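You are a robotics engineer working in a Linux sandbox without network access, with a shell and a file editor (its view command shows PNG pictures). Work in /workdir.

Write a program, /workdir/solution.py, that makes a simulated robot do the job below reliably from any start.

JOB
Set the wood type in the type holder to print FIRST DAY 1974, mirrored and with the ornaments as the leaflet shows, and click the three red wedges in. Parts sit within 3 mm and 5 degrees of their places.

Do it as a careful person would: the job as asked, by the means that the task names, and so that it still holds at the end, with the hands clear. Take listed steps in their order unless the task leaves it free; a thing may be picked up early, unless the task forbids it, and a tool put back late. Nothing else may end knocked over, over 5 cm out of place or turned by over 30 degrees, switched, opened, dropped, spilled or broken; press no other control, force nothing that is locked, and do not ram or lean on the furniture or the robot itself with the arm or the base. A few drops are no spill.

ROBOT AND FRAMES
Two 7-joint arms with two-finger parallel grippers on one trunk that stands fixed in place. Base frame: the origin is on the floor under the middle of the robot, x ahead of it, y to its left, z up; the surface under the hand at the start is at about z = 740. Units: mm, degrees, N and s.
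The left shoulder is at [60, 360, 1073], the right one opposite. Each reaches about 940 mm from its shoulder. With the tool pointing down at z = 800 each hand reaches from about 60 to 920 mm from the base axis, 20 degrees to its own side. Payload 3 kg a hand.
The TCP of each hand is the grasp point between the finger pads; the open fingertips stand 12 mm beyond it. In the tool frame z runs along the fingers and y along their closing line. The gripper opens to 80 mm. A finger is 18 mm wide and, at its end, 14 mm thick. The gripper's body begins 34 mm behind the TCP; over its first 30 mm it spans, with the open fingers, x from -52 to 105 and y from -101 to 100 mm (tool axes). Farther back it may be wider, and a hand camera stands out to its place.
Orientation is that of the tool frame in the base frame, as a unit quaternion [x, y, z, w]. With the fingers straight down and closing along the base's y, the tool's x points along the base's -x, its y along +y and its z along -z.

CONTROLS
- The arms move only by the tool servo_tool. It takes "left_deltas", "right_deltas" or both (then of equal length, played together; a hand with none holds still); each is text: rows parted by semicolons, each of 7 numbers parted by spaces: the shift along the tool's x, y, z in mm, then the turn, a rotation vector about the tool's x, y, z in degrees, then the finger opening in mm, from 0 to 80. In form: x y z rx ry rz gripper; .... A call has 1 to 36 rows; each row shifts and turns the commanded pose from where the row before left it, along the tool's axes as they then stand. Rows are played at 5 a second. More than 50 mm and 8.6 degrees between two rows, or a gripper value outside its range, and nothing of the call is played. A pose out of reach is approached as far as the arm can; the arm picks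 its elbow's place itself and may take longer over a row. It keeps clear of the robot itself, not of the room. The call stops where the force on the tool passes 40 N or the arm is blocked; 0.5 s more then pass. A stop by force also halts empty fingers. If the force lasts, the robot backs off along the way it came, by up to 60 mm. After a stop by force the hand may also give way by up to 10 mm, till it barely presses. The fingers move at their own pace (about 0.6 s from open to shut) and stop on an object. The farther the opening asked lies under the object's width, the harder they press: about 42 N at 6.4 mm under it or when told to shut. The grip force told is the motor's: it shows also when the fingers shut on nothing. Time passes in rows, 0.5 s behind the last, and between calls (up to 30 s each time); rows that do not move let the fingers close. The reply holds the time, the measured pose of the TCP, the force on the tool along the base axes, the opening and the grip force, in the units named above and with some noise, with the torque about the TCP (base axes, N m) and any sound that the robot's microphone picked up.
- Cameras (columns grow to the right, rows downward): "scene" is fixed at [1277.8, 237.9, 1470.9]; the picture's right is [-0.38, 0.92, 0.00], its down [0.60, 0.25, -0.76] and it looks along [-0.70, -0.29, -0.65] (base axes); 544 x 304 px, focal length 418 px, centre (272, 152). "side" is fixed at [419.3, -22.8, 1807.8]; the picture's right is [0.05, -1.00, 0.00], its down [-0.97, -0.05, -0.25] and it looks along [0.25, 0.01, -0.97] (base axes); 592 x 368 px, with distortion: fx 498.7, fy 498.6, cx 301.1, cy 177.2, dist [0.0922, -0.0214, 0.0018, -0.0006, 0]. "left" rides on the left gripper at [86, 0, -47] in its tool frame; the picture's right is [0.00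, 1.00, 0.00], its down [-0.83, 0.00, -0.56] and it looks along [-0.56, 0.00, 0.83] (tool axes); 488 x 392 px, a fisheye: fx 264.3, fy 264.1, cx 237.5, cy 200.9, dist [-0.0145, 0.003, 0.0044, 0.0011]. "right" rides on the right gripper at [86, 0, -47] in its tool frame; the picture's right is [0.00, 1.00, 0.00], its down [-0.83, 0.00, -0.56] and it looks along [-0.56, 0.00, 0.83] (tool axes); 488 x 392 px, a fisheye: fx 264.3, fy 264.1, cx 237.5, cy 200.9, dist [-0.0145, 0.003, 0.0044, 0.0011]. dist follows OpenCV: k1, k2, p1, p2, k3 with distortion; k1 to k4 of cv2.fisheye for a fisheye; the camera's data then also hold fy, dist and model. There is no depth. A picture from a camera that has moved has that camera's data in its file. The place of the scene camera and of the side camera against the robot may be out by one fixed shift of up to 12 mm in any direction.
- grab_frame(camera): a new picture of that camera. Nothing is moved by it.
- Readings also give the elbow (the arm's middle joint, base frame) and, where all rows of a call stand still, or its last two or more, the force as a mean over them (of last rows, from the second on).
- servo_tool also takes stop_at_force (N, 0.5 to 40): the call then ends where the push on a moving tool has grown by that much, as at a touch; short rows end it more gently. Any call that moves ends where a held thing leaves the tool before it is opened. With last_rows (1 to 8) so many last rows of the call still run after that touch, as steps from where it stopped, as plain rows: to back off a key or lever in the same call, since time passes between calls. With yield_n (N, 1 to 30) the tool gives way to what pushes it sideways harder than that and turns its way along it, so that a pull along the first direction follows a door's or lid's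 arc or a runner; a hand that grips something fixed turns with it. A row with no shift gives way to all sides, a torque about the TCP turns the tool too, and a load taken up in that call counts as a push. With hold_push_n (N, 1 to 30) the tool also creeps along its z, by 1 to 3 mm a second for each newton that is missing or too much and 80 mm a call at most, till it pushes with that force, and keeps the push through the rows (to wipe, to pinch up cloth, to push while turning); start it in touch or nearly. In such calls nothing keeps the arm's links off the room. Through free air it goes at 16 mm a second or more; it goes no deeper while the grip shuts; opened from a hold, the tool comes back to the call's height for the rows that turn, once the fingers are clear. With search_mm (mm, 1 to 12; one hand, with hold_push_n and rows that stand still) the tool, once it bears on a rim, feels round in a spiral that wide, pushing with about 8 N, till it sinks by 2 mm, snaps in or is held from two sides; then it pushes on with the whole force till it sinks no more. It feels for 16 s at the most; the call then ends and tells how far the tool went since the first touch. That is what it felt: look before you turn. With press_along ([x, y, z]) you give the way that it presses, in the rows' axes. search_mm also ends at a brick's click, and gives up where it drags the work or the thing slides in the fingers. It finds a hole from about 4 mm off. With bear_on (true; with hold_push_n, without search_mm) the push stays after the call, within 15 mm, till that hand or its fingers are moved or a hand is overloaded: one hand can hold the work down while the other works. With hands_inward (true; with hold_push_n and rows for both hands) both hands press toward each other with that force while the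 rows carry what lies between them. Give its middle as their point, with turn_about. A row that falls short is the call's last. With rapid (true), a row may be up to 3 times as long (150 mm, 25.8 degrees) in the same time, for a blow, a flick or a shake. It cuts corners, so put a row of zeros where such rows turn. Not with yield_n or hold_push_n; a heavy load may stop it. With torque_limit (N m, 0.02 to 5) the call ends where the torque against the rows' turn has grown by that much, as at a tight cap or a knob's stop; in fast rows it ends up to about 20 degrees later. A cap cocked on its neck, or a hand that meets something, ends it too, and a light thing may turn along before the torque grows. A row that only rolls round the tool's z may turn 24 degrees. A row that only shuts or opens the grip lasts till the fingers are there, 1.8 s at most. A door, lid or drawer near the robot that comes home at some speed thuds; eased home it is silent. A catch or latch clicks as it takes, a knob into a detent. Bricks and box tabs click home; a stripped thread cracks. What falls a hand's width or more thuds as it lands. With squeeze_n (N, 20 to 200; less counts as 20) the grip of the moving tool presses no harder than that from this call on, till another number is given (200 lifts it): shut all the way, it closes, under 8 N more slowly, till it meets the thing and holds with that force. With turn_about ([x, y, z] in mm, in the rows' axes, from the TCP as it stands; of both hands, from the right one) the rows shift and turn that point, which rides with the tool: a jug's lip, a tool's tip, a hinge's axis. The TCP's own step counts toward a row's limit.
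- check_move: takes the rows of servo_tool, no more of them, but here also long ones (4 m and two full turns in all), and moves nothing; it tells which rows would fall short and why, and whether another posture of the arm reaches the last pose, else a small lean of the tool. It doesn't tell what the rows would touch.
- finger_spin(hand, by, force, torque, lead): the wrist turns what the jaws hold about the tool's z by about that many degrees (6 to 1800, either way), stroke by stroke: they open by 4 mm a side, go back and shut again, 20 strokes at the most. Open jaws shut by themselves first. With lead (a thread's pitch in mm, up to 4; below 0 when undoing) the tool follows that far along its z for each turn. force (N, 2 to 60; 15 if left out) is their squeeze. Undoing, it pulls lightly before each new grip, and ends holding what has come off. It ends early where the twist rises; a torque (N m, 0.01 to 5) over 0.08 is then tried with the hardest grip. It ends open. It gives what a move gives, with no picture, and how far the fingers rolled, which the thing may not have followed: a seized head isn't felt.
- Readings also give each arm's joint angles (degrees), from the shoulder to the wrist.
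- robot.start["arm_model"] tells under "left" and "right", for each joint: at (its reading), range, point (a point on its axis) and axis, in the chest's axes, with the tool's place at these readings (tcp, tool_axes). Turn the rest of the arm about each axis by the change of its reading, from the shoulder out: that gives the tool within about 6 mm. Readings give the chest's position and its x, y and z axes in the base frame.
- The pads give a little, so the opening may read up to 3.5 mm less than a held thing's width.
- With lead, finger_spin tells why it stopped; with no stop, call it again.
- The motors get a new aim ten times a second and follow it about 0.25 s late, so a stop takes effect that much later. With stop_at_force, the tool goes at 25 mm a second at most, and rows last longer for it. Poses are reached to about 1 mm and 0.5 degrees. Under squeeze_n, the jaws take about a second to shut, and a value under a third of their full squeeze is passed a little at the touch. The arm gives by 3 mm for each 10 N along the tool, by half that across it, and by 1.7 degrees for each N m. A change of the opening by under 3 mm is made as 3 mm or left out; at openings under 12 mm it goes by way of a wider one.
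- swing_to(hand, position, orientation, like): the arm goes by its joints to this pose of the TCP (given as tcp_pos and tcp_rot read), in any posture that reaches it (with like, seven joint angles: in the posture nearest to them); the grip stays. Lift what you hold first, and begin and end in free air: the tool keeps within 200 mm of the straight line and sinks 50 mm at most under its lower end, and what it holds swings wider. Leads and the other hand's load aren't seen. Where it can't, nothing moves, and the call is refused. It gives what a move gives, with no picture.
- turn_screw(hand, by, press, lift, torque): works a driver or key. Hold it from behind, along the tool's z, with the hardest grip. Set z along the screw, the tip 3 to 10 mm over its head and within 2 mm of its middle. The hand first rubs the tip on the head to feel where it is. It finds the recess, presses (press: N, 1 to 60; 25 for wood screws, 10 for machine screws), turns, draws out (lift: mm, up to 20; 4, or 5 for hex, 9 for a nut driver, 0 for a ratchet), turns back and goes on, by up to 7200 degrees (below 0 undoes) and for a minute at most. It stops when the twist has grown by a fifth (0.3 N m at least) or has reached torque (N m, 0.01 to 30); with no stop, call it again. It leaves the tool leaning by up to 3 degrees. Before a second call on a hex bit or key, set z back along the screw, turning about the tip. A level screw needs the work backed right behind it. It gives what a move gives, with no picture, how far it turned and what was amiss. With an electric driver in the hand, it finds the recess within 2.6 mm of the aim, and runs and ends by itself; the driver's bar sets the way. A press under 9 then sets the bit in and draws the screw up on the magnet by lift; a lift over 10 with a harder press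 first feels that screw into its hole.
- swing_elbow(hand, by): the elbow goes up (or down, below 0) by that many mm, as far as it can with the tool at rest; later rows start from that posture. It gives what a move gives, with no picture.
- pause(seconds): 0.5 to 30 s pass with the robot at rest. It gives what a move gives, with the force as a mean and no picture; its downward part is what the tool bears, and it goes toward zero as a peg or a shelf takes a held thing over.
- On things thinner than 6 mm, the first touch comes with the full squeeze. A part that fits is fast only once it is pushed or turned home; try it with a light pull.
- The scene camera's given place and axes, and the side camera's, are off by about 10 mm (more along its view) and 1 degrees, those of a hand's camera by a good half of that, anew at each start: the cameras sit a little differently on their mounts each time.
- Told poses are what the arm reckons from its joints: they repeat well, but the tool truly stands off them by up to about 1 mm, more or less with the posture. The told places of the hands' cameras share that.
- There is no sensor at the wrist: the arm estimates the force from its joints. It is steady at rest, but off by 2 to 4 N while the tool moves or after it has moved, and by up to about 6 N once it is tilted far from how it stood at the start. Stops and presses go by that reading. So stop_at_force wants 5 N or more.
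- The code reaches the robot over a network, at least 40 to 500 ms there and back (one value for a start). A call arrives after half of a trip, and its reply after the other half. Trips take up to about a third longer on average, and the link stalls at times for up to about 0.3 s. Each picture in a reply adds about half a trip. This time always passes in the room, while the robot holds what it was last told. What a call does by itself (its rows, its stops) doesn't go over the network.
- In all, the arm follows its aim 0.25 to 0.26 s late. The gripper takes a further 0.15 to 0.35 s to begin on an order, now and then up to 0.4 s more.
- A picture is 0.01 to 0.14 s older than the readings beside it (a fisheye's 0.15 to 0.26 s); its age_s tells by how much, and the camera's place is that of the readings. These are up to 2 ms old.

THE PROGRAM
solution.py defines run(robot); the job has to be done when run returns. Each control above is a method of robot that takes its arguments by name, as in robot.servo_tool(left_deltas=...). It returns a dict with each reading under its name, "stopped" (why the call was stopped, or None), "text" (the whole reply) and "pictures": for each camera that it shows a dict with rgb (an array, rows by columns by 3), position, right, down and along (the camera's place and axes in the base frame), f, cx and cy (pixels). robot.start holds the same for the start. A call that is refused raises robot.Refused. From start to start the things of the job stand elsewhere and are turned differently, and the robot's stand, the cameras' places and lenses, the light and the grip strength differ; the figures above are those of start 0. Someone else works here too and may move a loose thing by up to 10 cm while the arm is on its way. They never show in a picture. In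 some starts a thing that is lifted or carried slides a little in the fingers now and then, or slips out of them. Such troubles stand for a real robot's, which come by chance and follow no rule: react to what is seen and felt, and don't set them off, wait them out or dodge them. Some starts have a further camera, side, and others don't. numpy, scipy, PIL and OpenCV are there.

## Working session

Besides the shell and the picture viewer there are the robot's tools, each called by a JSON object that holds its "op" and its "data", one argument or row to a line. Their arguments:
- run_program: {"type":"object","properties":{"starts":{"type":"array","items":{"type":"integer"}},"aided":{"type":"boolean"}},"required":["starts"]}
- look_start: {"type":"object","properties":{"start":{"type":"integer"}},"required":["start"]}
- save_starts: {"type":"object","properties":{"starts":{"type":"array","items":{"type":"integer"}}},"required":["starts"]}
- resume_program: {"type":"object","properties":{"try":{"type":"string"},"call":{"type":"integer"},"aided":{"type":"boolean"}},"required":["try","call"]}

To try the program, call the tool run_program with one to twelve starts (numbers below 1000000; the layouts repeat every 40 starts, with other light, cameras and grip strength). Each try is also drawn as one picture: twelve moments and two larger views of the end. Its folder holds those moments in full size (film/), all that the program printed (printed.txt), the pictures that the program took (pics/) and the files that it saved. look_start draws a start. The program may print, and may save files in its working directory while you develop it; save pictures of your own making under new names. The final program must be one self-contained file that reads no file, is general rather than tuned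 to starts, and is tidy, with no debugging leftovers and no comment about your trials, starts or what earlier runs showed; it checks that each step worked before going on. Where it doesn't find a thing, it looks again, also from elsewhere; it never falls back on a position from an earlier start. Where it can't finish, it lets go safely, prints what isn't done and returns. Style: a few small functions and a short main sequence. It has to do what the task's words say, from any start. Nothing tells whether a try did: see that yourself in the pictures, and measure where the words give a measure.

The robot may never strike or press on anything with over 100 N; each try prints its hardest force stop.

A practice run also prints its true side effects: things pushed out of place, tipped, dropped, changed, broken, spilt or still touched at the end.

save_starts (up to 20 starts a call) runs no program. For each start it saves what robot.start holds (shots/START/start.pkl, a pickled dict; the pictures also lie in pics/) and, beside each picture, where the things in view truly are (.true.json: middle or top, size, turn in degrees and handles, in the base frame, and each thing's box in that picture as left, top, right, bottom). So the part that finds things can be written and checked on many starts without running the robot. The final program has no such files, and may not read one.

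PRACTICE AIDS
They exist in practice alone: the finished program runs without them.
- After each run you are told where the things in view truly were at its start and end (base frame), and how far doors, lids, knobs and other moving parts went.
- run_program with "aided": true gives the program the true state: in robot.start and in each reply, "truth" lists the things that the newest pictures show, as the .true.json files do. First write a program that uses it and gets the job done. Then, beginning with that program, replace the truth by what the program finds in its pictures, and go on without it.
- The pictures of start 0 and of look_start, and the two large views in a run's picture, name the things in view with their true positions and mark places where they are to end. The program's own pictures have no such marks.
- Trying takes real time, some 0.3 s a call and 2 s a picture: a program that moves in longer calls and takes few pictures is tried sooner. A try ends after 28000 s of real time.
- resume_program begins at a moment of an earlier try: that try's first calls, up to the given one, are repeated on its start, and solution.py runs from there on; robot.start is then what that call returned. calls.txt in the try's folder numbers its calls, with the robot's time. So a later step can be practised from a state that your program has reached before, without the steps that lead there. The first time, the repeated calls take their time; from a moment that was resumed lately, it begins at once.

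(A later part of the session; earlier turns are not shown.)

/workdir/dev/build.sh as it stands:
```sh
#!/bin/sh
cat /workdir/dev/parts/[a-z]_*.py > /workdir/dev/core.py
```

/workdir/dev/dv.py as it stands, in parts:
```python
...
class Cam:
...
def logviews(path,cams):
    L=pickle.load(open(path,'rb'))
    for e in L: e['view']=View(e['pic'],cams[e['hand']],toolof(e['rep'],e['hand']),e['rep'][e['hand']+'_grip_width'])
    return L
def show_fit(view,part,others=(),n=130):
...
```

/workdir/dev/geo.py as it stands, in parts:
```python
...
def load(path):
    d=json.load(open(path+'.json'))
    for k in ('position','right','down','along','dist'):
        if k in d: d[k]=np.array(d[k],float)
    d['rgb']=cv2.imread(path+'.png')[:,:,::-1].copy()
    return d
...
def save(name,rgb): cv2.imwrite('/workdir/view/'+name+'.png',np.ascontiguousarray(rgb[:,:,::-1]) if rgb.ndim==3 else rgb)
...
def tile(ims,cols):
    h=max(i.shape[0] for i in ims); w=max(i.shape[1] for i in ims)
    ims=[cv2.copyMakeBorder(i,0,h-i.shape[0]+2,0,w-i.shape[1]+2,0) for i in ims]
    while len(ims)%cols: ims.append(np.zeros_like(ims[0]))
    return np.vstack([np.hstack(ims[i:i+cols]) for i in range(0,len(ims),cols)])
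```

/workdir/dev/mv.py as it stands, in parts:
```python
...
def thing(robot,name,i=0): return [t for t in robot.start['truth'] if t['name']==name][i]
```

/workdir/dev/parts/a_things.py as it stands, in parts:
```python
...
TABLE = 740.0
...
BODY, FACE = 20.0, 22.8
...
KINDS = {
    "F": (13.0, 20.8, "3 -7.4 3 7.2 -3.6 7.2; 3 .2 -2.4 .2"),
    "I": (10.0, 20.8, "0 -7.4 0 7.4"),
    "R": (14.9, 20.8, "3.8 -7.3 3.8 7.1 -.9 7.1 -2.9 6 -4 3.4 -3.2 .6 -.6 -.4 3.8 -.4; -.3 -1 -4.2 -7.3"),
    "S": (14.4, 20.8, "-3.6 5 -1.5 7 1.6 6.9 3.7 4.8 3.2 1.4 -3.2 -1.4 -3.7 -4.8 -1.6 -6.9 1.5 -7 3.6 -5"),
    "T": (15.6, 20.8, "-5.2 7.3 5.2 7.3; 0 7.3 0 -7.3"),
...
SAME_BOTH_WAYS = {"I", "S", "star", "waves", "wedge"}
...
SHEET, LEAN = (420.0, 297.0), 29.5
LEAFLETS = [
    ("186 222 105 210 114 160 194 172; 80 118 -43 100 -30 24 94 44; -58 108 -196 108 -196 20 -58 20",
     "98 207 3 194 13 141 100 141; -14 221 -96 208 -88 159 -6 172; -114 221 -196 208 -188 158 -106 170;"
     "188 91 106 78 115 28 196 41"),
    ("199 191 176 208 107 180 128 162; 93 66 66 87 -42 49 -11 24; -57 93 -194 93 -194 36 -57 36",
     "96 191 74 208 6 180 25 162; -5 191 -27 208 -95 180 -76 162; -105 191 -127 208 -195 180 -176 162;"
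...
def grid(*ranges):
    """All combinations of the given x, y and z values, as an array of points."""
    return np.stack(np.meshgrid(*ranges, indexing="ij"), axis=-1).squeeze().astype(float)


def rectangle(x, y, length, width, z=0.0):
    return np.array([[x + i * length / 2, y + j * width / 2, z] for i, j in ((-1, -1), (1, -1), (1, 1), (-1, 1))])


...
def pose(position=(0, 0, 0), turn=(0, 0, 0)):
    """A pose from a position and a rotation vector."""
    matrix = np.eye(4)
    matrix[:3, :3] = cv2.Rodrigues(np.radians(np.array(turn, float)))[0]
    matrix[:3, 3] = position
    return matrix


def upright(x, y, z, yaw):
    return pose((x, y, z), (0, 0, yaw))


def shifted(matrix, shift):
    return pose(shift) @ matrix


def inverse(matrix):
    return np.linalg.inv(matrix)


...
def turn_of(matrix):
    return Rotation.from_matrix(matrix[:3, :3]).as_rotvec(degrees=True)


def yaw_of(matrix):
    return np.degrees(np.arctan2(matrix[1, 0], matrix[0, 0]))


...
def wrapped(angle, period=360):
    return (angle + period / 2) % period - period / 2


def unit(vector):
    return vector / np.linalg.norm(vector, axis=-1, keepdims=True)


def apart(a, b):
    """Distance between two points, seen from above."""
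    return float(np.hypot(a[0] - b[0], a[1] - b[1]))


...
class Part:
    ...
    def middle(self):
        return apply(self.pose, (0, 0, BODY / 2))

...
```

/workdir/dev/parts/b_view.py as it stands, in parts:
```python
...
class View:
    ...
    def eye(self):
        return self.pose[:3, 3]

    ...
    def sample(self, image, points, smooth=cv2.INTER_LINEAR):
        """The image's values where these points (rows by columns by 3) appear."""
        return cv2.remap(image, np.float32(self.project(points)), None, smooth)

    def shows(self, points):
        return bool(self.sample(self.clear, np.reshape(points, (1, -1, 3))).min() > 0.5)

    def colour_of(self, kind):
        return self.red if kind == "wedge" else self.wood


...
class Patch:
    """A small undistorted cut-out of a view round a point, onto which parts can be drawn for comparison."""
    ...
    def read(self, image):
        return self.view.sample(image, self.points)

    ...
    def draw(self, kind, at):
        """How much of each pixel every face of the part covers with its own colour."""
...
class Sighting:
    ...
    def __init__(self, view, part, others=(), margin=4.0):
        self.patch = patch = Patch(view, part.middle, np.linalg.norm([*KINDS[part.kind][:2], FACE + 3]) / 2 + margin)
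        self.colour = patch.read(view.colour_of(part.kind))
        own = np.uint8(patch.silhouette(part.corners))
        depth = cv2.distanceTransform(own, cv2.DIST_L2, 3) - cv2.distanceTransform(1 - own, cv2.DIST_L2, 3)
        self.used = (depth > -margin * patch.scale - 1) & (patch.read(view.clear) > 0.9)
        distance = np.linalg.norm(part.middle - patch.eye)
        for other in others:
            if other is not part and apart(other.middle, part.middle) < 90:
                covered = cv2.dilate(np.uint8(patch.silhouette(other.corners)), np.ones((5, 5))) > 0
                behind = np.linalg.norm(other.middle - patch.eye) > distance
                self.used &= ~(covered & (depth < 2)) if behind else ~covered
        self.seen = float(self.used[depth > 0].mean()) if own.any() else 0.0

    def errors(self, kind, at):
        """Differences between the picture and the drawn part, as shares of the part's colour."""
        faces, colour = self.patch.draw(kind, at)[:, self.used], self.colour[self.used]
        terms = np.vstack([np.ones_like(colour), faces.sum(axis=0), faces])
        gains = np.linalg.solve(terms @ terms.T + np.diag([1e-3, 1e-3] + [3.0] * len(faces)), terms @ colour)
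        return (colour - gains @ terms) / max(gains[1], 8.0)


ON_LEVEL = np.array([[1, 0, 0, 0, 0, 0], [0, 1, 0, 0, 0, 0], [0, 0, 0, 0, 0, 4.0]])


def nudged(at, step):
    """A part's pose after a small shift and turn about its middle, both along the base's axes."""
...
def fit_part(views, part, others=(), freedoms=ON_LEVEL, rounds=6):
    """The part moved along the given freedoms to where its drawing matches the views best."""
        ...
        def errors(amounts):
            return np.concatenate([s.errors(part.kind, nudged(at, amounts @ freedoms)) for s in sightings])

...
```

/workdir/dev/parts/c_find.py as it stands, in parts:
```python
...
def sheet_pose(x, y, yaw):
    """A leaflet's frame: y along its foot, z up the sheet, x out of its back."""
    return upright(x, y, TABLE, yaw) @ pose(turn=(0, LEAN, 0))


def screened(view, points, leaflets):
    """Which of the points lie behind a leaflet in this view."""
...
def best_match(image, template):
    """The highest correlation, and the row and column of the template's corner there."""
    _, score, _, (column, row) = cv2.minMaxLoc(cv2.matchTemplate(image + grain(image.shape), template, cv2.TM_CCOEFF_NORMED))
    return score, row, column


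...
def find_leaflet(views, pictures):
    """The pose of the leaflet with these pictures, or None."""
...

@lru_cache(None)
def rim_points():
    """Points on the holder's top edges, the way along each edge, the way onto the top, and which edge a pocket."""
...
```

View /workdir/view/a.png

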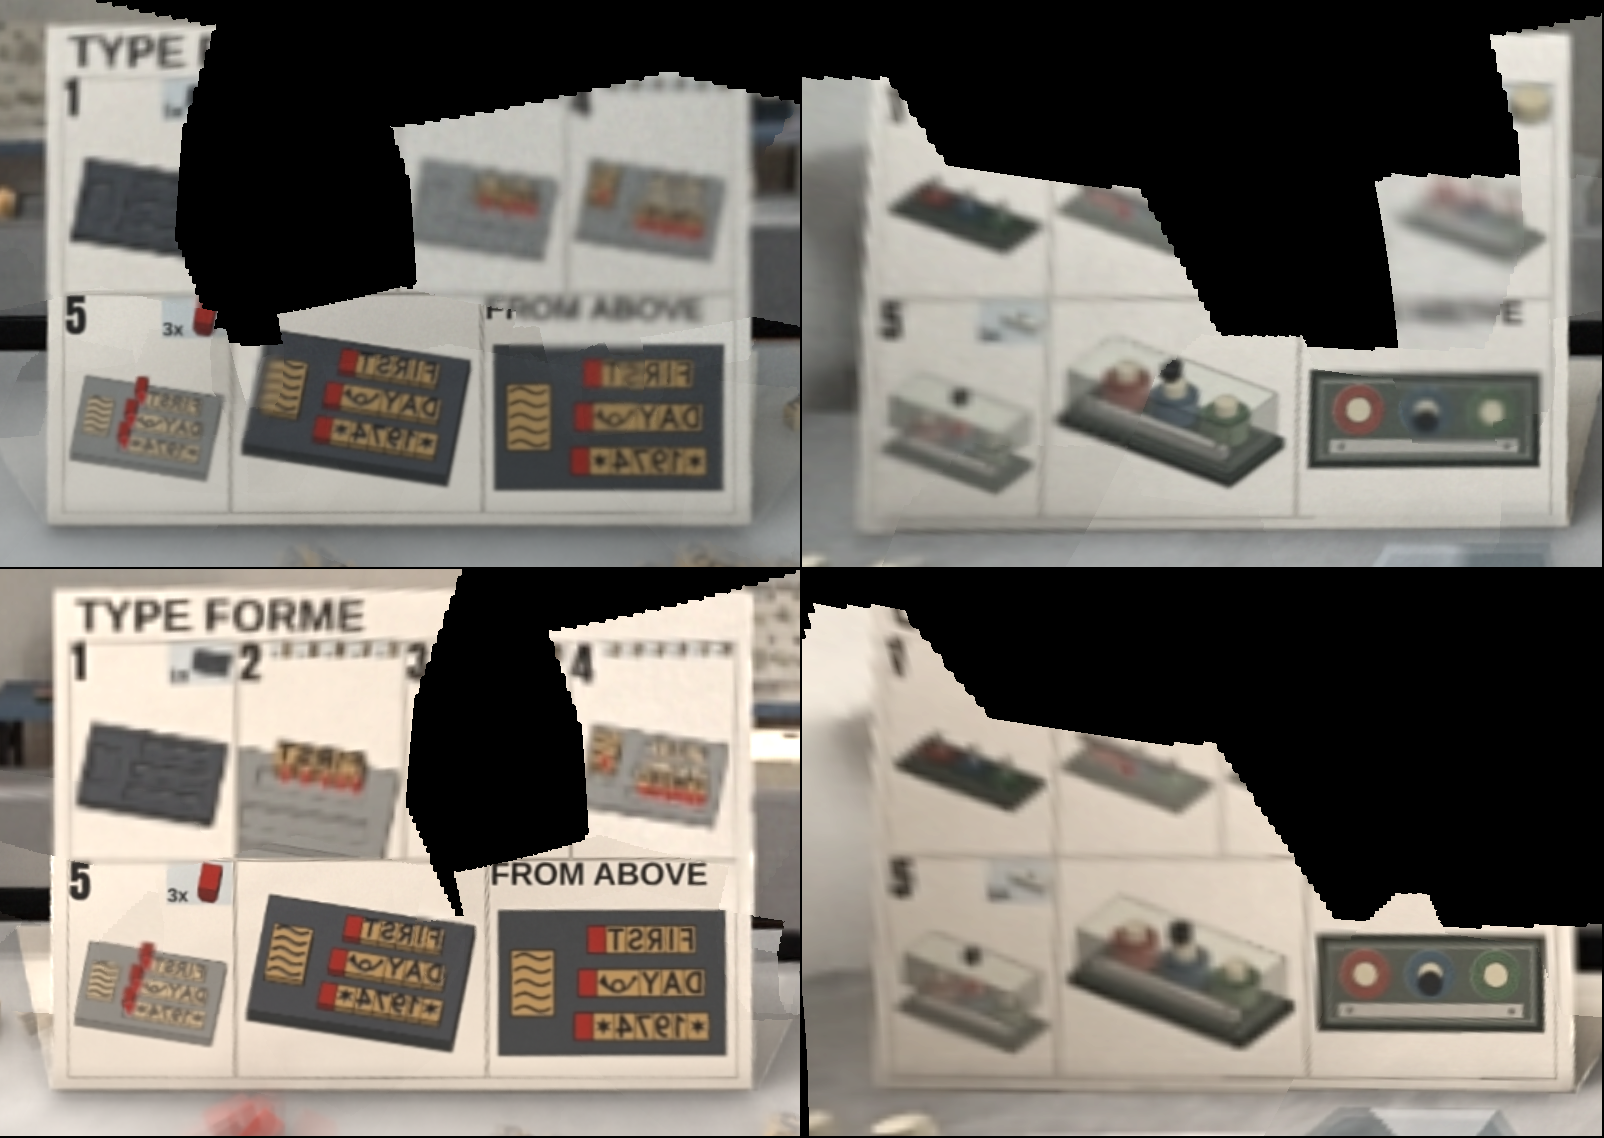

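```bash
cd /workdir/dev; python3 - <<'E'
s=open('parts/c_find.py').read()
s=s.replace("return upright(x, y, TABLE, yaw) @ pose(turn=(0, LEAN, 0))","return upright(x, y, TABLE, yaw) @ pose(turn=(0, LEAN, 0)) @ pose((0, 0, 6))")
open('parts/c_find.py','w').write(s)
s=open('parts/a_things.py').read()
s=s.replace("29.5","30.0")
open('parts/a_things.py','w').write(s)
E
cat > parts/d_parts.py <<'E'
# ---------------------------------------------------------------- finding the parts


def slant(view, points):
    """How many degrees from straight down the view looks at the points."""
    return np.degrees(np.arccos(unit(view.eye - points)[..., 2]))


def coloured_spots(views, leaflets):
    """Places on the table where all views that can tell show a small wooden or red thing."""
    points = grid(np.arange(250, 1050, 2), np.arange(-600, 750, 2), TABLE + 13)
    least, disc = np.full(points.shape[:2], np.inf, np.float32), cv2.getStructuringElement(cv2.MORPH_ELLIPSE, (37, 37))
    for view in views:
        valid = (view.sample(view.clear, points) > 0.9) & (slant(view, points) < 62) & ~screened(view, points, leaflets)
        colour = cv2.morphologyEx(view.sample(np.maximum(view.wood, view.red), points), cv2.MORPH_TOPHAT, disc)
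        share = cv2.GaussianBlur(colour * valid, (0, 0), 2.5) / (cv2.GaussianBlur(view.sample(view.grey, points), (0, 0), 15) + 20)
        least = np.where(cv2.erode(np.uint8(valid), np.ones((7, 7))) > 0, np.minimum(least, share), least)
    least[np.isinf(least)] = 0
    peaks = (least == cv2.dilate(least, np.ones((15, 15)))) & (least > 0.05)
    return points[peaks][np.argsort(-least[peaks])]


def likely_parts(view, spot, kinds, rests=(np.eye(4),), slack=8):
    """Parts of these kinds round the spot that look like what the view shows there, the likeliest first."""
    tries = []
    for kind in kinds:
        patch = Patch(view, np.r_[spot[:2], TABLE + BODY / 2], radius_of(kind) + slack)
        colour, cut = patch.read(view.colour_of(kind)) * patch.read(view.clear), round(slack * patch.scale)
        for rest, yaw in product(rests, range(0, 180 if kind in SAME_BOTH_WAYS and len(rests) == 1 else 360, 15)):
            at = upright(*spot[:2], TABLE, yaw) @ rest
            score, row, column = best_match(colour, patch.draw(kind, at).sum(axis=0)[cut:-cut, cut:-cut])
            rays = patch.points[patch.size // 2 + np.array([row - cut, 0]), patch.size // 2 + np.array([column - cut, 0])] - view.eye
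            there, here = rays * (TABLE + BODY / 2 - view.eye[2]) / rays[:, 2:]
            tries.append(Part(kind, shifted(at, there - here), -score))
    return sorted(tries, key=lambda part: part.misfit)


def recognise(views, spot, others, kinds=None, number=5, **search):
    """The best fitting parts at a spot, the best first."""
    near = grid(spot[0] + np.arange(-6, 7, 3), spot[1] + np.arange(-6, 7, 3), spot[2])
    red = views[0].sample(views[0].red, near).mean() > views[0].sample(views[0].wood, near).mean()
    kinds, chosen = kinds or [kind for kind in KINDS if (kind == "wedge") == red], []
    for part in likely_parts(views[0], spot, kinds, **search):
        if len(chosen) < number and not any(alike(part, other, 40) for other in chosen):
            chosen.append(part)
    return sorted((fit_part(views, part, others) for part in chosen), key=lambda part: part.misfit)


def alike(part, other, degrees):
    """Whether two parts are of one kind and turned alike."""
    turns = [np.linalg.norm(turn_of(inverse(other.pose) @ at)) for at in same_looking(part.kind, part.pose)]
    return part.kind == other.kind and min(turns) < degrees


def same_looking(kind, at):
    return [at, at @ upright(0, 0, 0, 180)] if kind in SAME_BOTH_WAYS else [at]


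def best_views(views, spot, leaflets, number=2):
    """The views that show a spot largest."""
    round_it = np.add(spot, rectangle(0, 0, 24, 24))
    good = [view for view in views if view.shows(round_it) and not screened(view, round_it, leaflets).any()]
    return sorted(good, key=lambda view: np.linalg.norm(view.eye - spot) ** 2 / (view.eye[2] - spot[2]))[:number]


E
python3 - <<'E'
s=open('/workdir/dev/parts/b_view.py').read()
s=s.replace("np.linalg.norm([*KINDS[part.kind][:2], FACE + 3]) / 2 + margin","radius_of(part.kind) + margin")
open('/workdir/dev/parts/b_view.py','w').write(s)
s=open('/workdir/dev/parts/a_things.py').read()
s=s.replace('''@lru_cache(None)
def solid''','''def radius_of(kind):
    return np.linalg.norm([*KINDS[kind][:2], FACE + 3]) / 2


@lru_cache(None)
def solid''')
open('/workdir/dev/parts/a_things.py','w').write(s)
E
sh build.sh; cat >> dv.py <<'E'
NAMES={'letter f type':'F','letter i type':'I','letter r type':'R','letter s type':'S','letter t type':'T','letter d type':'D','letter a type':'A','letter y type':'Y'}
def truth_of(s):
    out={}
    for f in glob.glob(f'/workdir/shots/{s%40}/pics/*.true.json'):
        t=json.load(open(f)); t=t if isinstance(t,list) else t['things']
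        for x in t: out[(x['name'],tuple(np.round(np.array(x['centre'][:2])/5)))]=x
    return list(out.values())
E
python3 -c "
from dv import *
print([x['name'] for x in truth_of(5)])"
cat > t17.py <<'E'
from dv import *
ims=[]
for s in map(int,sys.argv[1:]):
    cams={'left':Cam(),'right':Cam()}
    M,B,Hc=pickle.load(open(f'cal_{s}.pkl','rb'))
    for h in cams: cams[h].mount=M[h]
    L=logviews(f'/workdir/runs/008_start{s}/log.pkl',cams)
    B=[find_leaflet([e['view'] for e in L[:2]],p) for p in LEAFLETS]
    V=[e['view'] for e in L if e['tag']=='survey']
    t=time.time(); S=coloured_spots(V,B); print(len(S),time.time()-t)
    T=truth_of(s); rough=[Part('R',upright(*p[:2],740,0)) for p in S]
    for p,r in zip(S,rough):
        vs=best_views(V,p,B)
        if not vs: print(p,'no views'); continue
        t=time.time(); R=recognise(vs,p,[o for o in rough if o is not r and apart(o.middle,p)>25]); b=R[0]
        n=min(T,key=lambda x:apart(x['centre'],b.middle))
        print(p[:2],' '.join('%s:%.2f'%(q.kind,q.misfit) for q in R[:3]),'%.1fs'%(time.time()-t), (n['name'],b.middle[:2]-n['centre'][:2],round(wrapped(yaw_of(b.pose)-n['yaw']))) if apart(n['centre'],b.middle)<15 else '')
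        ims.append(show_fit(vs[0],b,n=100))
save('a',tile(ims,16))
E
python3 t17.py 5 12
```

```text
['type holder', 'letter f type', 'letter i type', 'letter r type', 'letter s type', 'letter t type', 'letter d type', 'letter a type', 'letter y type', 'post horn type', 'star type', 'figure one type', 'figure nine type', 'figure seven type', 'figure four type', 'star type']
leaflet [924.15 164.9   -1.89] -0.8220546245574951
leaflet [934.59 822.22  -1.4 ] -0.744701087474823
91 3.0206685066223145
[ 344. -476.  753.] no views
[ 346. -284.  753.] no views
[ 906. -144.] wedge:0.10 wedge:0.10 wedge:0.10 0.2s 
[668. 222.] wedge:0.08 wedge:0.08 wedge:0.08 0.3s 
[ 468. -470.] L:0.60 7:0.62 F:0.65 0.8s 
[ 488. -458.] L:0.43 1:0.45 I:0.45 0.7s 
[576. 134.] wedge:0.13 wedge:0.13 wedge:0.38 0.3s 
[ 754. -164.] horn:0.52 waves:0.59 2:0.66 1.5s 
[894. 414.] 7:0.16 1:0.18 L:0.21 0.9s ('figure seven type', array([ 1.63, -0.21]), -2)
[ 528. -554.] 1:0.61 I:0.81 F:1.10 0.6s 
[ 670. -600.] 7:0.97 7:1.14 waves:1.98 0.8s 
[ 918. -550.] waves:0.59 horn:0.60 waves:0.63 0.7s 
[548. -88.] horn:0.26 horn:0.56 A:0.56 1.8s ('post horn type', array([0.02, 0.12]), 0)
[766. 470.] L:0.16 1:0.22 I:0.28 1.4s 
[882. -22.] 2:0.23 7:0.26 I:0.26 0.8s 
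[828. 432.] Y:0.17 1:0.21 T:0.21 1.0s ('letter y type', array([ 0.14, -0.06]), 0)
[764. 406.] star:0.15 4:0.25 Y:0.29 1.1s ('star type', array([ 0.05, -0.49]), -179)
[ 958. -542.] waves:0.38 waves:0.48 horn:0.50 0.5s 
[346. -86. 753.] no views
[718. 386.] star:0.15 4:0.28 4:0.28 1.2s ('star type', array([-0.45, -0.2 ]), 0)
[720.  28.] A:0.16 Y:0.23 4:0.25 1.2s ('letter a type', array([0.82, 0.11]), 0)
[896. 516.] 9:0.15 1:0.21 T:0.21 0.9s ('figure nine type', array([1.48, 0.14]), -3)
[828.  54.] 1:0.18 I:0.20 L:0.23 1.1s ('figure one type', array([1.16, 0.43]), -1)
[658. 360.] 4:0.14 star:0.23 A:0.26 1.3s ('figure four type', array([-0.16, -0.43]), -1)
[680. 162.] I:0.13 1:0.25 1:0.25 1.5s ('letter i type', array([ 0.19, -0.74]), -179)
[692. 258.] F:0.14 E:0.24 1:0.25 1.8s ('letter f type', array([-0.16, -0.35]), 1)
[ 618. -544.] horn:0.66 horn:0.71 horn:0.87 1.3s 
[622. 268.] T:0.15 7:0.23 F:0.28 1.1s ('letter t type', array([ 0.36, -0.22]), 0)
[ 558. -478.] 1:0.51 E:0.54 L:0.54 0.9s 
[742. -54.] D:0.22 R:0.26 S:0.27 1.0s ('letter d type', array([0.3, 0.9]), -1)
[730. 536.] R:0.14 F:0.20 E:0.20 1.2s ('letter r type', array([0.71, 0.26]), 0)
[760.  42.] E:0.18 F:0.21 L:0.23 1.2s 
[570.  42.] S:0.14 9:0.20 9:0.22 1.3s ('letter s type', array([0.09, 0.05]), 0)
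[ 696. -548.] L:0.59 star:0.62 Y:0.64 0.9s 
[ 688. -504.] horn:1.02 horn:1.02 star:1.06 1.1s 
[ 586. -600.] horn:0.39 L:0.45 1:0.45 0.5s 
[ 366. -370.  753.] no views
[ 612. -590.] 1:0.93 1:1.29 T:1.39 0.7s 
[ 366. -346.  753.] no views
[1048. -236.] L:0.51 T:0.55 1:0.55 0.6s 
[ 666. -480.] R:0.43 R:0.48 L:0.49 1.0s 
[ 484. -298.] horn:0.70 waves:0.71 horn:0.72 1.4s 
[ 794. -462.] 1:0.40 1:0.45 horn:0.46 1.0s 
[ 808. -600.] horn:0.46 horn:0.47 horn:0.48 0.9s 
[ 392. -408.] L:0.23 1:0.23 I:0.24 0.9s 
[1024.  -38.  753.] no views
[ 808. -534.] L:0.44 1:0.66 E:0.69 0.7s 
[ 484. -366.] F:0.43 E:0.54 L:0.56 1.0s 
[996. -42.] horn:0.16 waves:0.22 waves:0.31 0.5s 
[ 346. -200.  753.] no views
[ 450. -266.] horn:0.84 1:0.85 horn:0.85 1.3s 
[346. 194. 753.] no views
[ 864. -562.] waves:0.81 horn:0.89 horn:0.89 0.8s 
[ 806. -558.] F:0.55 1:0.56 T:0.57 0.7s 
[ 854. -484.] F:0.55 L:0.57 E:0.59 0.8s 
[346. -10. 753.] no views
[ 578. -402.] F:0.22 T:0.24 7:0.24 1.4s 
[ 582. -304.] waves:0.65 horn:0.65 waves:0.67 1.5s 
[ 630. -454.] star:0.63 T:0.64 T:0.71 1.0s 
[ 406. -270.] 7:0.48 1:0.48 T:0.51 1.2s 
[1048. -424.] waves:0.66 horn:0.77 waves:0.87 0.7s 
[1034. -448.] waves:0.30 waves:0.44 waves:0.54 0.6s 
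[ 570. -264.] L:0.72 L:0.73 T:0.74 1.1s 
[ 802. -314.] horn:0.36 horn:0.37 horn:0.37 1.1s 
[ 940. -438.] T:0.91 Y:0.92 horn:0.99 0.8s 
[1020.  370.  753.] no views
[ 516. -286.] T:0.33 T:0.39 horn:0.46 1.3s 
[ 918. -456.] waves:0.42 waves:0.45 horn:0.50 0.6s 
[1036. -298.] horn:0.40 horn:0.43 horn:0.44 0.7s 
[ 596. -372.] L:0.37 1:0.39 L:0.39 1.1s 
[1000. -446.] waves:0.36 horn:0.58 waves:0.63 0.6s 
[ 538. -316.] F:0.38 1:0.42 waves:0.50 1.3s 
[ 966. -444.] T:0.39 T:0.41 1:0.43 0.5s 
[ 694. -316.] horn:0.20 waves:0.20 horn:0.21 1.5s 
[920.  12. 753.] no views
[ 696. -286.] horn:0.71 waves:0.74 horn:0.76 1.4s 
[922.  62. 753.] no views
[924. 178. 753.] no views
[ 808. -430.] I:0.42 1:0.45 F:0.48 0.8s 
[922.  78. 753.] no views
[ 782. -268.] L:0.40 1:0.44 7:0.45 1.1s 
[ 704. -342.] S:0.19 F:0.19 1:0.20 1.3s 
[ 736. -268.] star:0.81 1:0.86 I:0.86 1.3s 
[922. 130. 753.] no views
[ 916. -306.] 9:0.19 I:0.19 F:0.19 0.7s 
[352. 128. 753.] no views
[930. 610. 753.] no views
[928. 296. 753.] no views
[ 760. -462.] horn:0.51 waves:0.55 waves:0.77 1.2s 
[950. 604. 753.] no views
[ 914. -272.] T:0.64 Y:0.66 star:0.68 0.8s 
leaflet [811.36 -14.43  -0.07] -0.7553403973579407
leaflet [837.54 675.5   -0.8 ] -0.7424660921096802
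64 2.154331684112549
[ 622. -142.] wedge:0.09 wedge:0.09 wedge:0.10 0.2s 
[ 844. -318.] wedge:0.10 wedge:0.30 wedge:0.38 0.3s 
[ 638. -270.] wedge:0.11 wedge:0.11 wedge:0.17 0.3s 
[672. 732.] wedge:0.46 wedge:0.49 wedge:0.49 0.1s 
[ 552. -192.] waves:0.31 horn:0.95 waves:1.14 1.5s 
[ 574. -194.] waves:0.29 waves:0.33 waves:0.78 1.7s 
[666. 322.] L:0.17 1:0.22 E:0.26 1.3s 
[ 626. -186.] D:0.22 L:0.30 E:0.31 1.0s ('letter d type', array([0.11, 0.71]), -2)
[688. 372.] star:0.22 4:0.33 4:0.33 1.2s ('star type', array([-0.14,  0.87]), -180)
[ 508. -600.] Y:0.56 T:0.59 star:0.59 0.5s 
[746.  -8.] A:0.17 Y:0.19 star:0.22 1.1s ('letter a type', array([-0.46,  0.31]), -1)
[ 760. -330.] horn:0.19 horn:0.36 T:0.41 1.2s ('post horn type', array([-0.79,  0.44]), 1)
[ 608. -102.] F:0.17 E:0.22 L:0.25 1.0s ('letter f type', array([-1.05,  0.54]), -2)
[ 462. -500.] Y:0.41 T:0.42 star:0.47 0.7s 
[ 474. -530.] T:0.47 star:0.49 Y:0.50 0.8s 
[668. 236.] 7:0.17 T:0.26 L:0.27 1.2s ('figure seven type', array([-0.2 ,  0.46]), 0)
[842. 296.] 9:0.22 E:0.24 L:0.25 0.9s ('figure nine type', array([ 0.57, -0.05]), -1)
[754.  56.] Y:0.19 T:0.26 F:0.26 1.2s ('letter y type', array([0.38, 0.67]), 0)
[ 726. -222.] 1:0.19 I:0.23 L:0.25 1.5s ('figure one type', array([-0.38,  1.08]), 2)
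[570. 196.] star:0.18 4:0.29 4:0.29 1.2s ('star type', array([-0.06,  1.13]), 0)
[ 774. -102.] S:0.20 1:0.21 9:0.21 1.0s ('letter s type', array([0.03, 0.7 ]), 179)
[ 360. -398.  753.] no views
[504.  70.] T:0.18 7:0.23 T:0.28 1.2s ('letter t type', array([0.44, 0.99]), 1)
[ 786. -170.] 2:0.21 7:0.23 T:0.28 1.0s 
[484. 290.] R:0.19 9:0.23 S:0.24 1.1s ('letter r type', array([0.04, 1.45]), 2)
[420. 212.] 4:0.24 star:0.31 A:0.36 1.3s ('figure four type', array([-0.6 ,  1.69]), 1)
[774. 148.] I:0.19 1:0.29 L:0.34 1.0s ('letter i type', array([-0.02,  1.2 ]), 0)
[ 660. -108.] E:0.20 F:0.24 L:0.25 1.1s 
[ 440. -406.] star:0.57 waves:0.64 Y:0.67 0.9s 
[ 438. -528.] T:0.53 T:0.55 D:0.55 0.7s 
[ 368. -526.  753.] no views
[ 774. -484.] waves:0.49 horn:0.53 star:0.54 0.9s 
[ 662. -496.] horn:0.41 horn:0.42 horn:0.44 1.1s 
[1008. -448.] waves:0.68 waves:0.94 waves:1.01 0.8s 
[ 554. -524.] horn:0.59 horn:0.61 horn:0.68 1.0s 
[1014. -398.] T:0.52 A:0.54 R:0.54 0.6s 
[ 564. -586.] L:0.54 1:0.55 F:0.56 0.5s 
[ 892. -586.] 1:0.82 L:0.88 1:0.89 0.6s 
[ 778. -444.] T:0.38 T:0.48 waves:0.57 0.9s 
[ 832. -516.] 7:0.77 L:0.78 1:0.79 0.7s 
[ 942. -600.] horn:0.39 horn:0.41 waves:0.83 0.6s 
[828. 204.] T:0.36 7:0.36 L:0.36 0.6s 
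[ 346. -486.  753.] no views
[ 366. -442.] I:0.21 1:0.22 L:0.22 0.8s 
[ 672. -588.] I:0.56 F:0.57 E:0.62 0.6s 
[874. 464.] horn:0.24 horn:0.26 waves:0.28 0.5s 
[ 486. -456.] I:0.26 L:0.28 L:0.28 0.6s 
[ 530. -560.] F:0.57 L:0.57 1:0.59 0.5s 
[354. 118. 753.] no views
[ 786. -578.] I:0.58 1:0.59 E:0.60 0.8s 
[916. 488.] horn:0.16 horn:0.18 waves:0.24 0.9s 
[920. 470.] horn:0.17 horn:0.18 waves:0.24 1.1s 
[922. 400.] horn:0.29 horn:0.29 horn:0.30 1.4s 
[910. 380.] horn:0.28 horn:0.29 horn:0.29 1.3s 
[ 570. -402.] waves:0.63 horn:0.73 star:0.75 1.2s 
[ 554. -434.] L:0.22 F:0.22 E:0.22 1.0s 
[984. 176.] waves:0.36 horn:0.37 L:0.37 0.5s 
[ 396. -428.] 1:0.15 2:0.15 7:0.16 0.8s 
[ 836. -402.] L:0.38 E:0.39 F:0.40 0.9s 
[ 398. -494.] I:0.22 L:0.23 7:0.23 0.6s 
[ 728. -402.] horn:0.93 waves:0.95 horn:0.96 1.1s 
[ 884. -214.  753.] no views
[370. 486. 753.] no views
[ 716. -484.] 1:0.35 7:0.36 L:0.36 0.8s 
```

View /workdir/view/a.png

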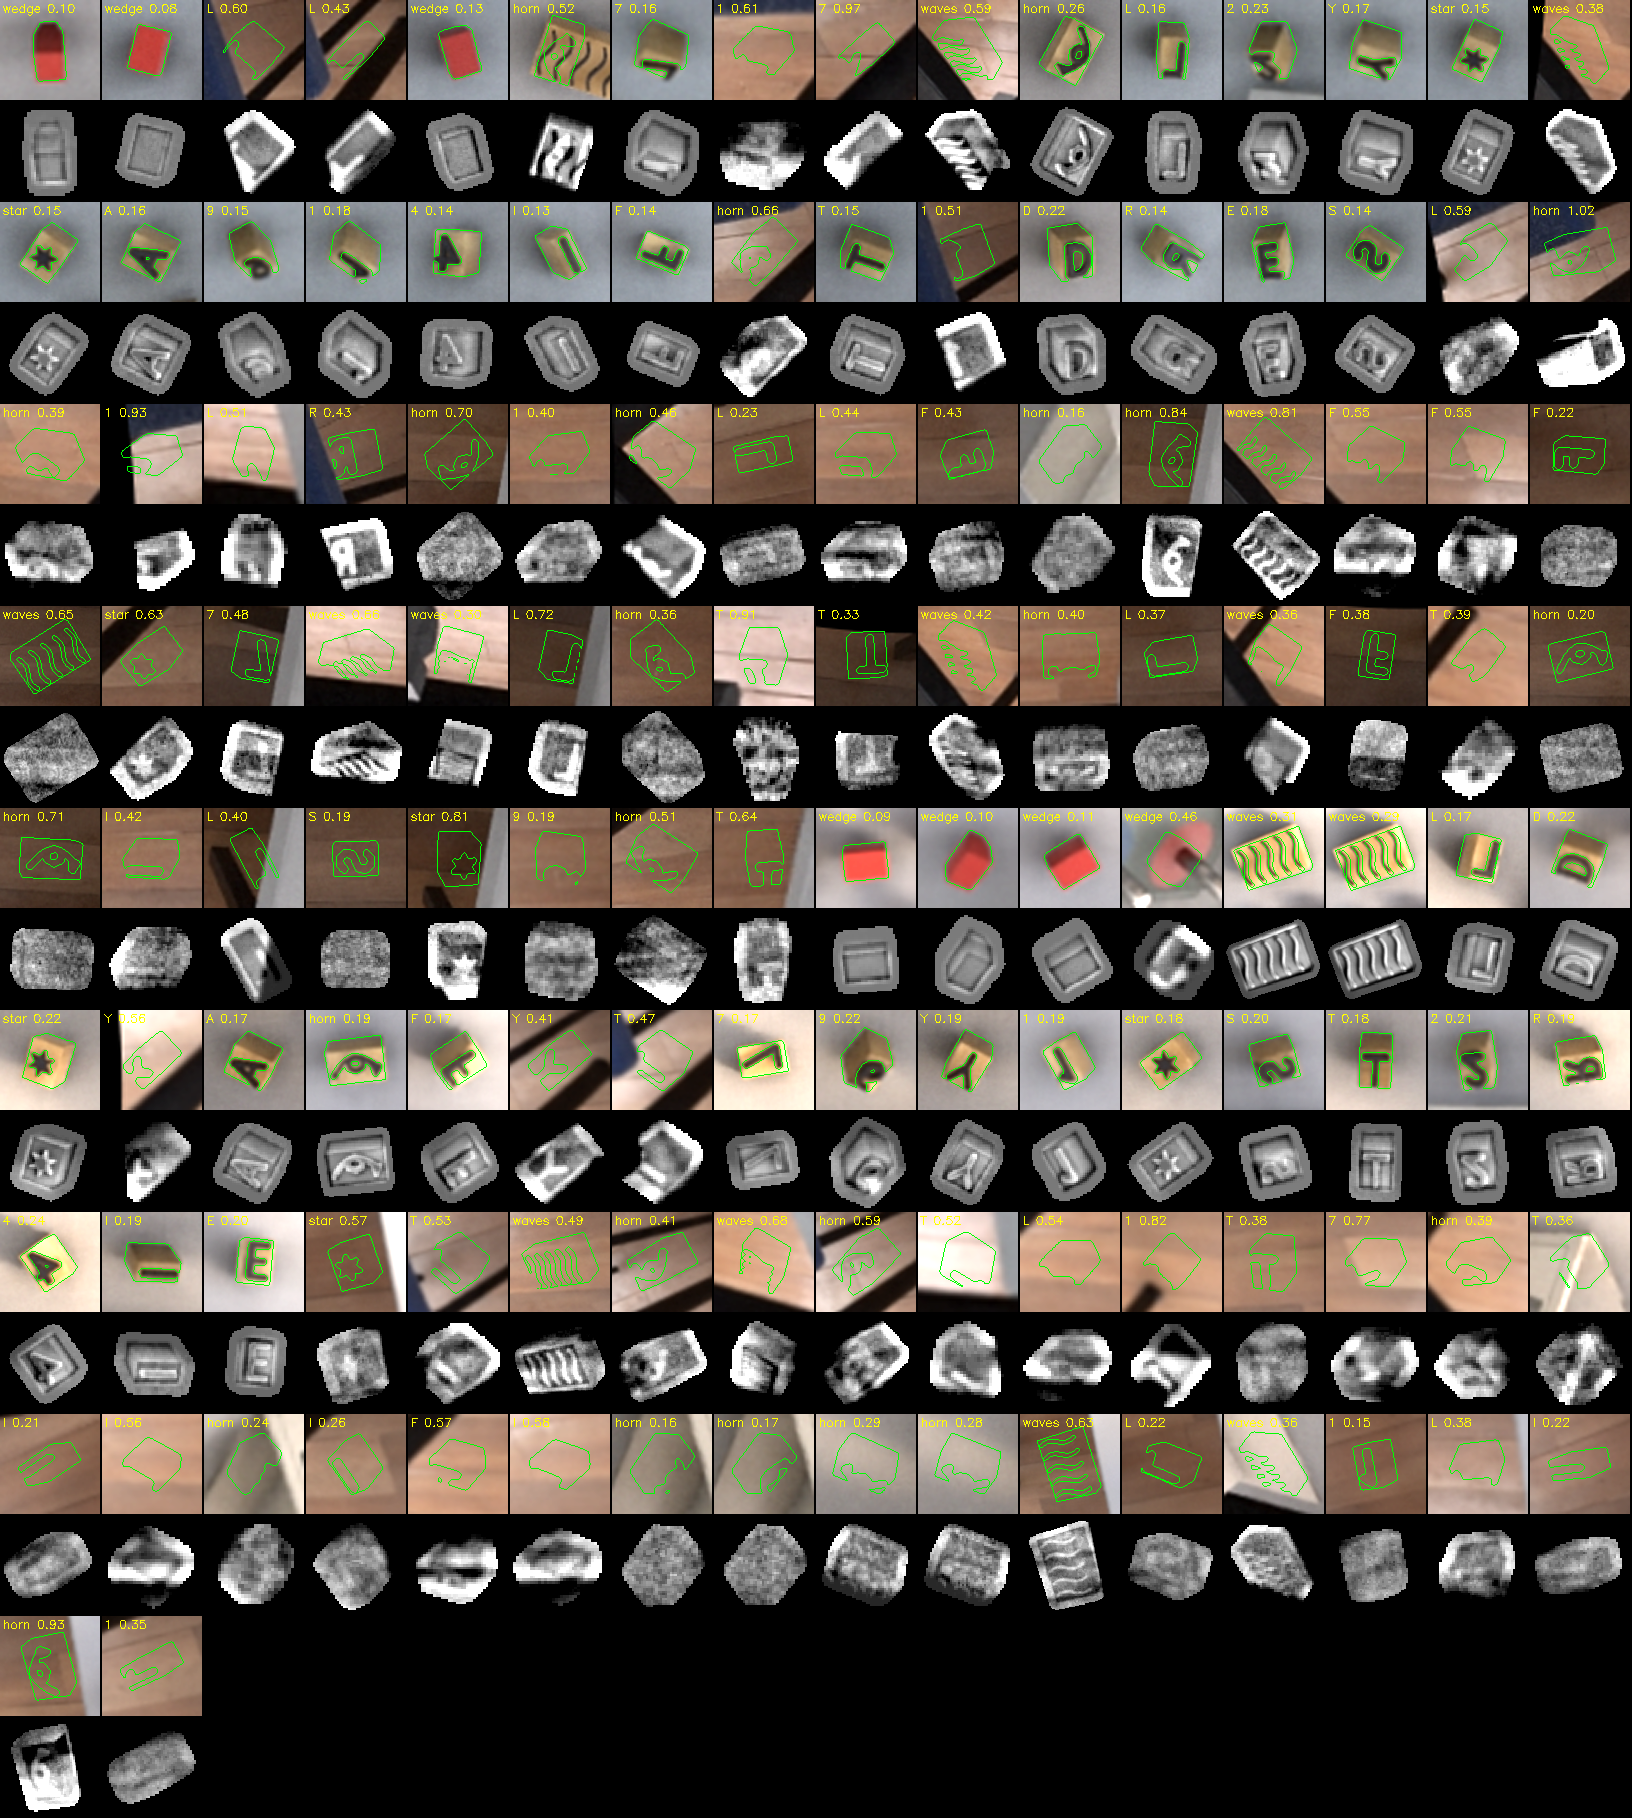

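```bash
cd /workdir/dev; python3 - <<'E'
s=open('parts/b_view.py').read()
old=s[s.index("    def errors(self, kind, at):"):s.index("ON_LEVEL")]
new='''    def errors(self, kind, at):
        """What the drawn part leaves unexplained in the picture, with free shading and sharpness."""
        faces = self.patch.draw(kind, at)
        whole, colour = faces.sum(axis=0), self.colour[self.used]
        rows, columns = np.indices(whole.shape) / self.patch.size - 0.5
        blur = cv2.GaussianBlur(whole, (0, 0), 1.2) - whole
        terms = np.vstack([[np.ones_like(whole), whole, blur, whole * rows, whole * columns], faces])[:, self.used]
        gains = np.linalg.solve(terms @ terms.T + np.diag([1e-3, 1e-3, 0.3, 1, 1] + [3.0] * len(faces)), terms @ colour)
        return (colour - gains @ terms * (gains[1] > 0)) / (2 * colour.std() + 1)


'''
s=s.replace(old,new)
open('parts/b_view.py','w').write(s)
s=open('parts/d_parts.py').read()
old=s[s.index("        colour = cv2.morphologyEx"):s.index("        least = np.where")]
new='''        colour = view.sample(np.maximum(view.wood, view.red), points)
        colour -= 2 * cv2.morphologyEx(cv2.GaussianBlur(colour, (0, 0), 2), cv2.MORPH_OPEN, disc)
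        share = cv2.GaussianBlur(colour * valid, (0, 0), 3) / (cv2.GaussianBlur(view.sample(view.grey, points), (0, 0), 15) + 20)
'''
s=s.replace(old,new)
s=s.replace('''        patch = Patch(view, np.r_[spot[:2], TABLE + BODY / 2], radius_of(kind) + slack)
        colour, cut = patch.read(view.colour_of(kind)) * patch.read(view.clear), round(slack * patch.scale)
''','''        slack = 0.75 * radius_of(kind)
        patch = Patch(view, np.r_[spot[:2], TABLE + BODY / 2], radius_of(kind) + slack)
        colour, cut = patch.read(view.colour_of(kind)) * patch.read(view.clear), round(slack * patch.scale)
''').replace(", slack=8):","):")
open('parts/d_parts.py','w').write(s)
E
sh build.sh; cat > t17.py <<'E'
from dv import *
ims=[]
for s in map(int,sys.argv[1:]):
    cams={'left':Cam(),'right':Cam()}
    M,B,Hc=pickle.load(open(f'cal_{s}.pkl','rb'))
    for h in cams: cams[h].mount=M[h]
    L=logviews(f'/workdir/runs/008_start{s}/log.pkl',cams)
    B=[find_leaflet([e['view'] for e in L[:2]],p) for p in LEAFLETS]
    V=[e['view'] for e in L if e['tag']=='survey']
    t=time.time(); S=coloured_spots(V,B); print(len(S),time.time()-t)
    T=truth_of(s); rough=[Part('R',upright(*p[:2],740,0)) for p in S]; good=[];bad=[]
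    for p,r in zip(S,rough):
        vs=best_views(V,p,B)
        if not vs: continue
        t=time.time(); R=recognise(vs,p,[o for o in rough if o is not r and apart(o.middle,p)>25]); b=R[0]
        n=min(T,key=lambda x:apart(x['centre'],b.middle)); o=[q for q in R if not alike(q,b,30)]+[Part('-',None,9)]
        txt='%s:%.2f/%s:%.2f'%(b.kind,b.misfit,o[0].kind,o[0].misfit)
        if apart(n['centre'],b.middle)<15: good.append(txt+'[%s %.1f %d]'%(n['name'].split()[-2],apart(b.middle,n['centre']),round(wrapped(yaw_of(b.pose)-n['yaw']))))
        else: bad.append(txt+'@%d,%d'%tuple(p[:2]))
        ims.append(show_fit(vs[0],b,n=90))
    print(len(good),' '.join(good)); print('   other:',' '.join(bad))
save('a',tile(ims,18))
E
python3 t17.py 5 12 16 32 33 | grep -v leaflet
```

```text
35 2.1442298889160156
15 7:0.11/1:0.14[seven 1.4 -1] horn:0.15/horn:0.33[horn 0.6 0] Y:0.10/T:0.15[y 0.3 0] star:0.09/4:0.20[star 0.6 -180] star:0.09/4:0.19[star 0.4 0] 4:0.09/star:0.18[four 0.5 0] 9:0.11/7:0.14[nine 1.2 -2] 1:0.13/I:0.15[one 0.6 0] A:0.10/Y:0.18[a 0.9 0] I:0.08/1:0.16[i 0.8 -179] F:0.10/E:0.20[f 0.5 1] T:0.09/7:0.15[t 0.4 0] D:0.16/R:0.20[d 1.1 0] S:0.11/9:0.19[s 0.0 0] R:0.10/F:0.18[r 0.5 0]
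   other: wedge:0.05/wedge:0.21@908,-144 wedge:0.04/wedge:0.29@666,220 wedge:0.06/wedge:0.27@576,134 waves:0.12/waves:0.41@756,-160 2:0.17/7:0.19@884,-22 L:0.09/1:0.16@766,470 E:0.14/F:0.21@760,42 horn:0.35/D:0.35@960,-544 waves:0.42/waves:0.42@528,-554 waves:0.29/waves:0.29@1048,-236 horn:0.31/Y:0.37@670,-600 L:0.40/E:0.41@498,-474
29 1.9554603099822998
15 star:0.13/4:0.20[star 0.9 -179] D:0.16/L:0.24[d 0.8 0] A:0.12/Y:0.15[a 0.7 -1] horn:0.14/horn:0.31[horn 1.4 0] F:0.13/E:0.18[f 1.4 1] 9:0.18/E:0.20[nine 0.4 1] Y:0.11/T:0.19[y 0.7 0] star:0.12/4:0.20[star 1.1 0] 1:0.13/I:0.16[one 1.3 1] 1:0.16/I:0.16[s 0.2 -5] 7:0.14/T:0.20[seven 0.7 0] I:0.14/1:0.22[i 0.9 0] T:0.11/7:0.16[t 0.9 2] R:0.14/9:0.20[r 1.1 1] 4:0.18/star:0.24[four 1.6 0]
   other: wedge:0.04/wedge:0.27@622,-142 wedge:0.05/wedge:0.21@844,-318 wedge:0.05/wedge:0.25@638,-272 wedge:0.28/wedge:0.32@672,734 waves:0.19/horn:0.40@558,-206 L:0.13/1:0.17@666,322 horn:0.28/T:0.33@508,-600 2:0.14/7:0.17@786,-172 E:0.12/F:0.18@662,-108 waves:0.33/waves:0.33@1008,-448 waves:0.25/horn:0.27@910,378 waves:0.29/horn:0.30@1018,-396 E:0.28/I:0.28@828,204
33 2.029921054840088
15 T:0.07/7:0.15[t 0.4 0] horn:0.10/horn:0.34[horn 0.9 1] star:0.08/4:0.18[star 0.3 -179] F:0.08/E:0.09[f 1.9 0] star:0.08/4:0.19[star 0.7 -180] Y:0.08/A:0.16[y 0.2 0] A:0.12/Y:0.15[a 1.0 1] I:0.11/1:0.18[i 0.5 1] 7:0.07/T:0.15[seven 0.9 0] S:0.11/9:0.16[s 0.9 -1] 4:0.08/star:0.19[four 0.5 0] 1:0.11/L:0.18[one 0.4 -1] D:0.11/D:0.20[d 0.5 -1] R:0.12/Y:0.21[r 0.3 0] 9:0.10/S:0.20[nine 0.3 1]
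   other: wedge:0.04/wedge:0.22@604,-28 wedge:0.06/wedge:0.23@774,-224 wedge:0.04/wedge:0.29@570,34 waves:0.10/waves:0.37@704,-210 horn:0.32/horn:0.32@522,-600 1:0.34/L:0.34@510,-576 L:0.10/1:0.17@664,370 E:0.08/L:0.12@664,-62 2:0.11/7:0.15@786,-126 waves:0.27/horn:0.29@1024,-346 horn:0.30/waves:0.31@1026,-294 D:0.33/D:0.33@1026,-276 horn:0.32/R:0.34@1028,-190 9:0.27/E:0.28@1002,522 D:0.32/R:0.32@1028,-254 waves:0.26/waves:0.28@956,520
33 2.072040319442749
15 star:0.11/4:0.18[star 0.4 179] A:0.10/Y:0.17[a 0.5 0] D:0.10/D:0.18[d 0.8 -1] star:0.10/4:0.18[star 0.3 179] T:0.08/7:0.15[t 0.5 0] R:0.12/7:0.12[r 3.3 1] Y:0.09/A:0.17[y 0.6 0] 7:0.10/T:0.18[seven 0.4 -1] horn:0.12/horn:0.33[horn 0.0 0] 4:0.13/star:0.19[four 0.3 0] S:0.11/9:0.17[s 0.5 178] I:0.10/1:0.17[i 2.3 -2] F:0.11/E:0.18[f 0.6 2] 1:0.10/I:0.16[one 0.4 -1] 9:0.12/S:0.18[nine 0.7 1]
   other: wedge:0.05/wedge:0.24@754,-82 wedge:0.04/wedge:0.23@804,274 T:0.42/7:0.42@500,-526 wedge:0.05/wedge:0.26@566,124 waves:0.09/waves:0.35@706,-164 L:0.08/1:0.17@666,470 2:0.10/7:0.14@786,-24 R:0.34/F:0.35@1018,-268 horn:0.33/horn:0.33@1026,-132 E:0.10/F:0.16@666,42 waves:0.30/horn:0.32@900,-12 waves:0.33/waves:0.33@548,-600 waves:0.32/T:0.33@998,-12 waves:0.25/horn:0.27@904,616
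35 2.020249843597412
15 A:0.08/Y:0.10[a 1.5 0] star:0.08/4:0.17[star 0.2 -1] Y:0.09/T:0.14[y 0.4 0] horn:0.09/horn:0.29[horn 0.6 1] star:0.08/4:0.17[star 0.0 180] T:0.09/7:0.14[t 0.5 0] S:0.11/9:0.16[s 0.5 -180] E:0.13/F:0.14[nine 1.7 -179] 4:0.07/star:0.16[four 0.1 0] 7:0.08/T:0.16[seven 0.4 -1] I:0.08/1:0.15[i 0.2 0] D:0.11/S:0.18[d 0.3 0] 1:0.07/I:0.17[one 0.5 0] R:0.11/F:0.17[r 0.4 -1] F:0.09/E:0.19[f 0.9 1]
   other: wedge:0.05/wedge:0.22@820,140 wedge:0.05/wedge:0.30@738,98 wedge:0.04/wedge:0.27@760,-126 waves:0.39/7:0.43@514,-534 waves:0.11/waves:0.40@516,-74 horn:0.33/horn:0.33@560,-600 L:0.07/1:0.14@716,418 2:0.09/E:0.14@832,-78 E:0.09/F:0.15@714,-10 L:0.36/1:0.36@486,-480 7:0.31/L:0.32@640,-592 horn:0.32/horn:0.32@1026,562 waves:0.30/waves:0.32@994,560
```

```bash
cd /workdir/dev; cat > t18.py <<'E'
from dv import *
ims=[]
for s in (5,16,33,12):
    cams={'left':Cam(),'right':Cam()}
    M,B,Hc=pickle.load(open(f'cal_{s}.pkl','rb'))
    for h in cams: cams[h].mount=M[h]
    L=logviews(f'/workdir/runs/008_start{s}/log.pkl',cams)
    b=find_leaflet([e['view'] for e in L[:2]],LEAFLETS[1])
    for i,z in ((-2,740),(-2,785),(-3,785),(0,785)):
        v=L[i]['view']
        P=grid(b[0,3]+np.arange(40,-330,-1.),b[1,3]+np.arange(50,-340,-1.),z)
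        im=np.ascontiguousarray(np.clip(v.sample(np.asarray(v.picture['rgb']),P)*1.3,0,255).astype(np.uint8))
        for x in range(0,-330,-100): cv2.line(im,(0,40-x),(400,40-x),(0,255,0))
        for y in range(0,-340,-100): cv2.line(im,(50-y,0),(50-y,400),(0,255,0))
        cv2.putText(im,'%d z%d eye %s'%(s,z,np.round(v.eye-np.r_[b[:2,3],740])),(4,14),0,.45,(255,255,0)); ims.append(im)
save('a',tile(ims,4))
E
python3 t18.py
```

```text
leaflet [934.59 822.22  -1.4 ] -0.744701087474823
leaflet [836.99 722.26  -0.66] -0.7531113028526306
leaflet [887.62 770.36  -0.61] -0.7451348304748535
leaflet [837.54 675.5   -0.8 ] -0.7424660921096802
```

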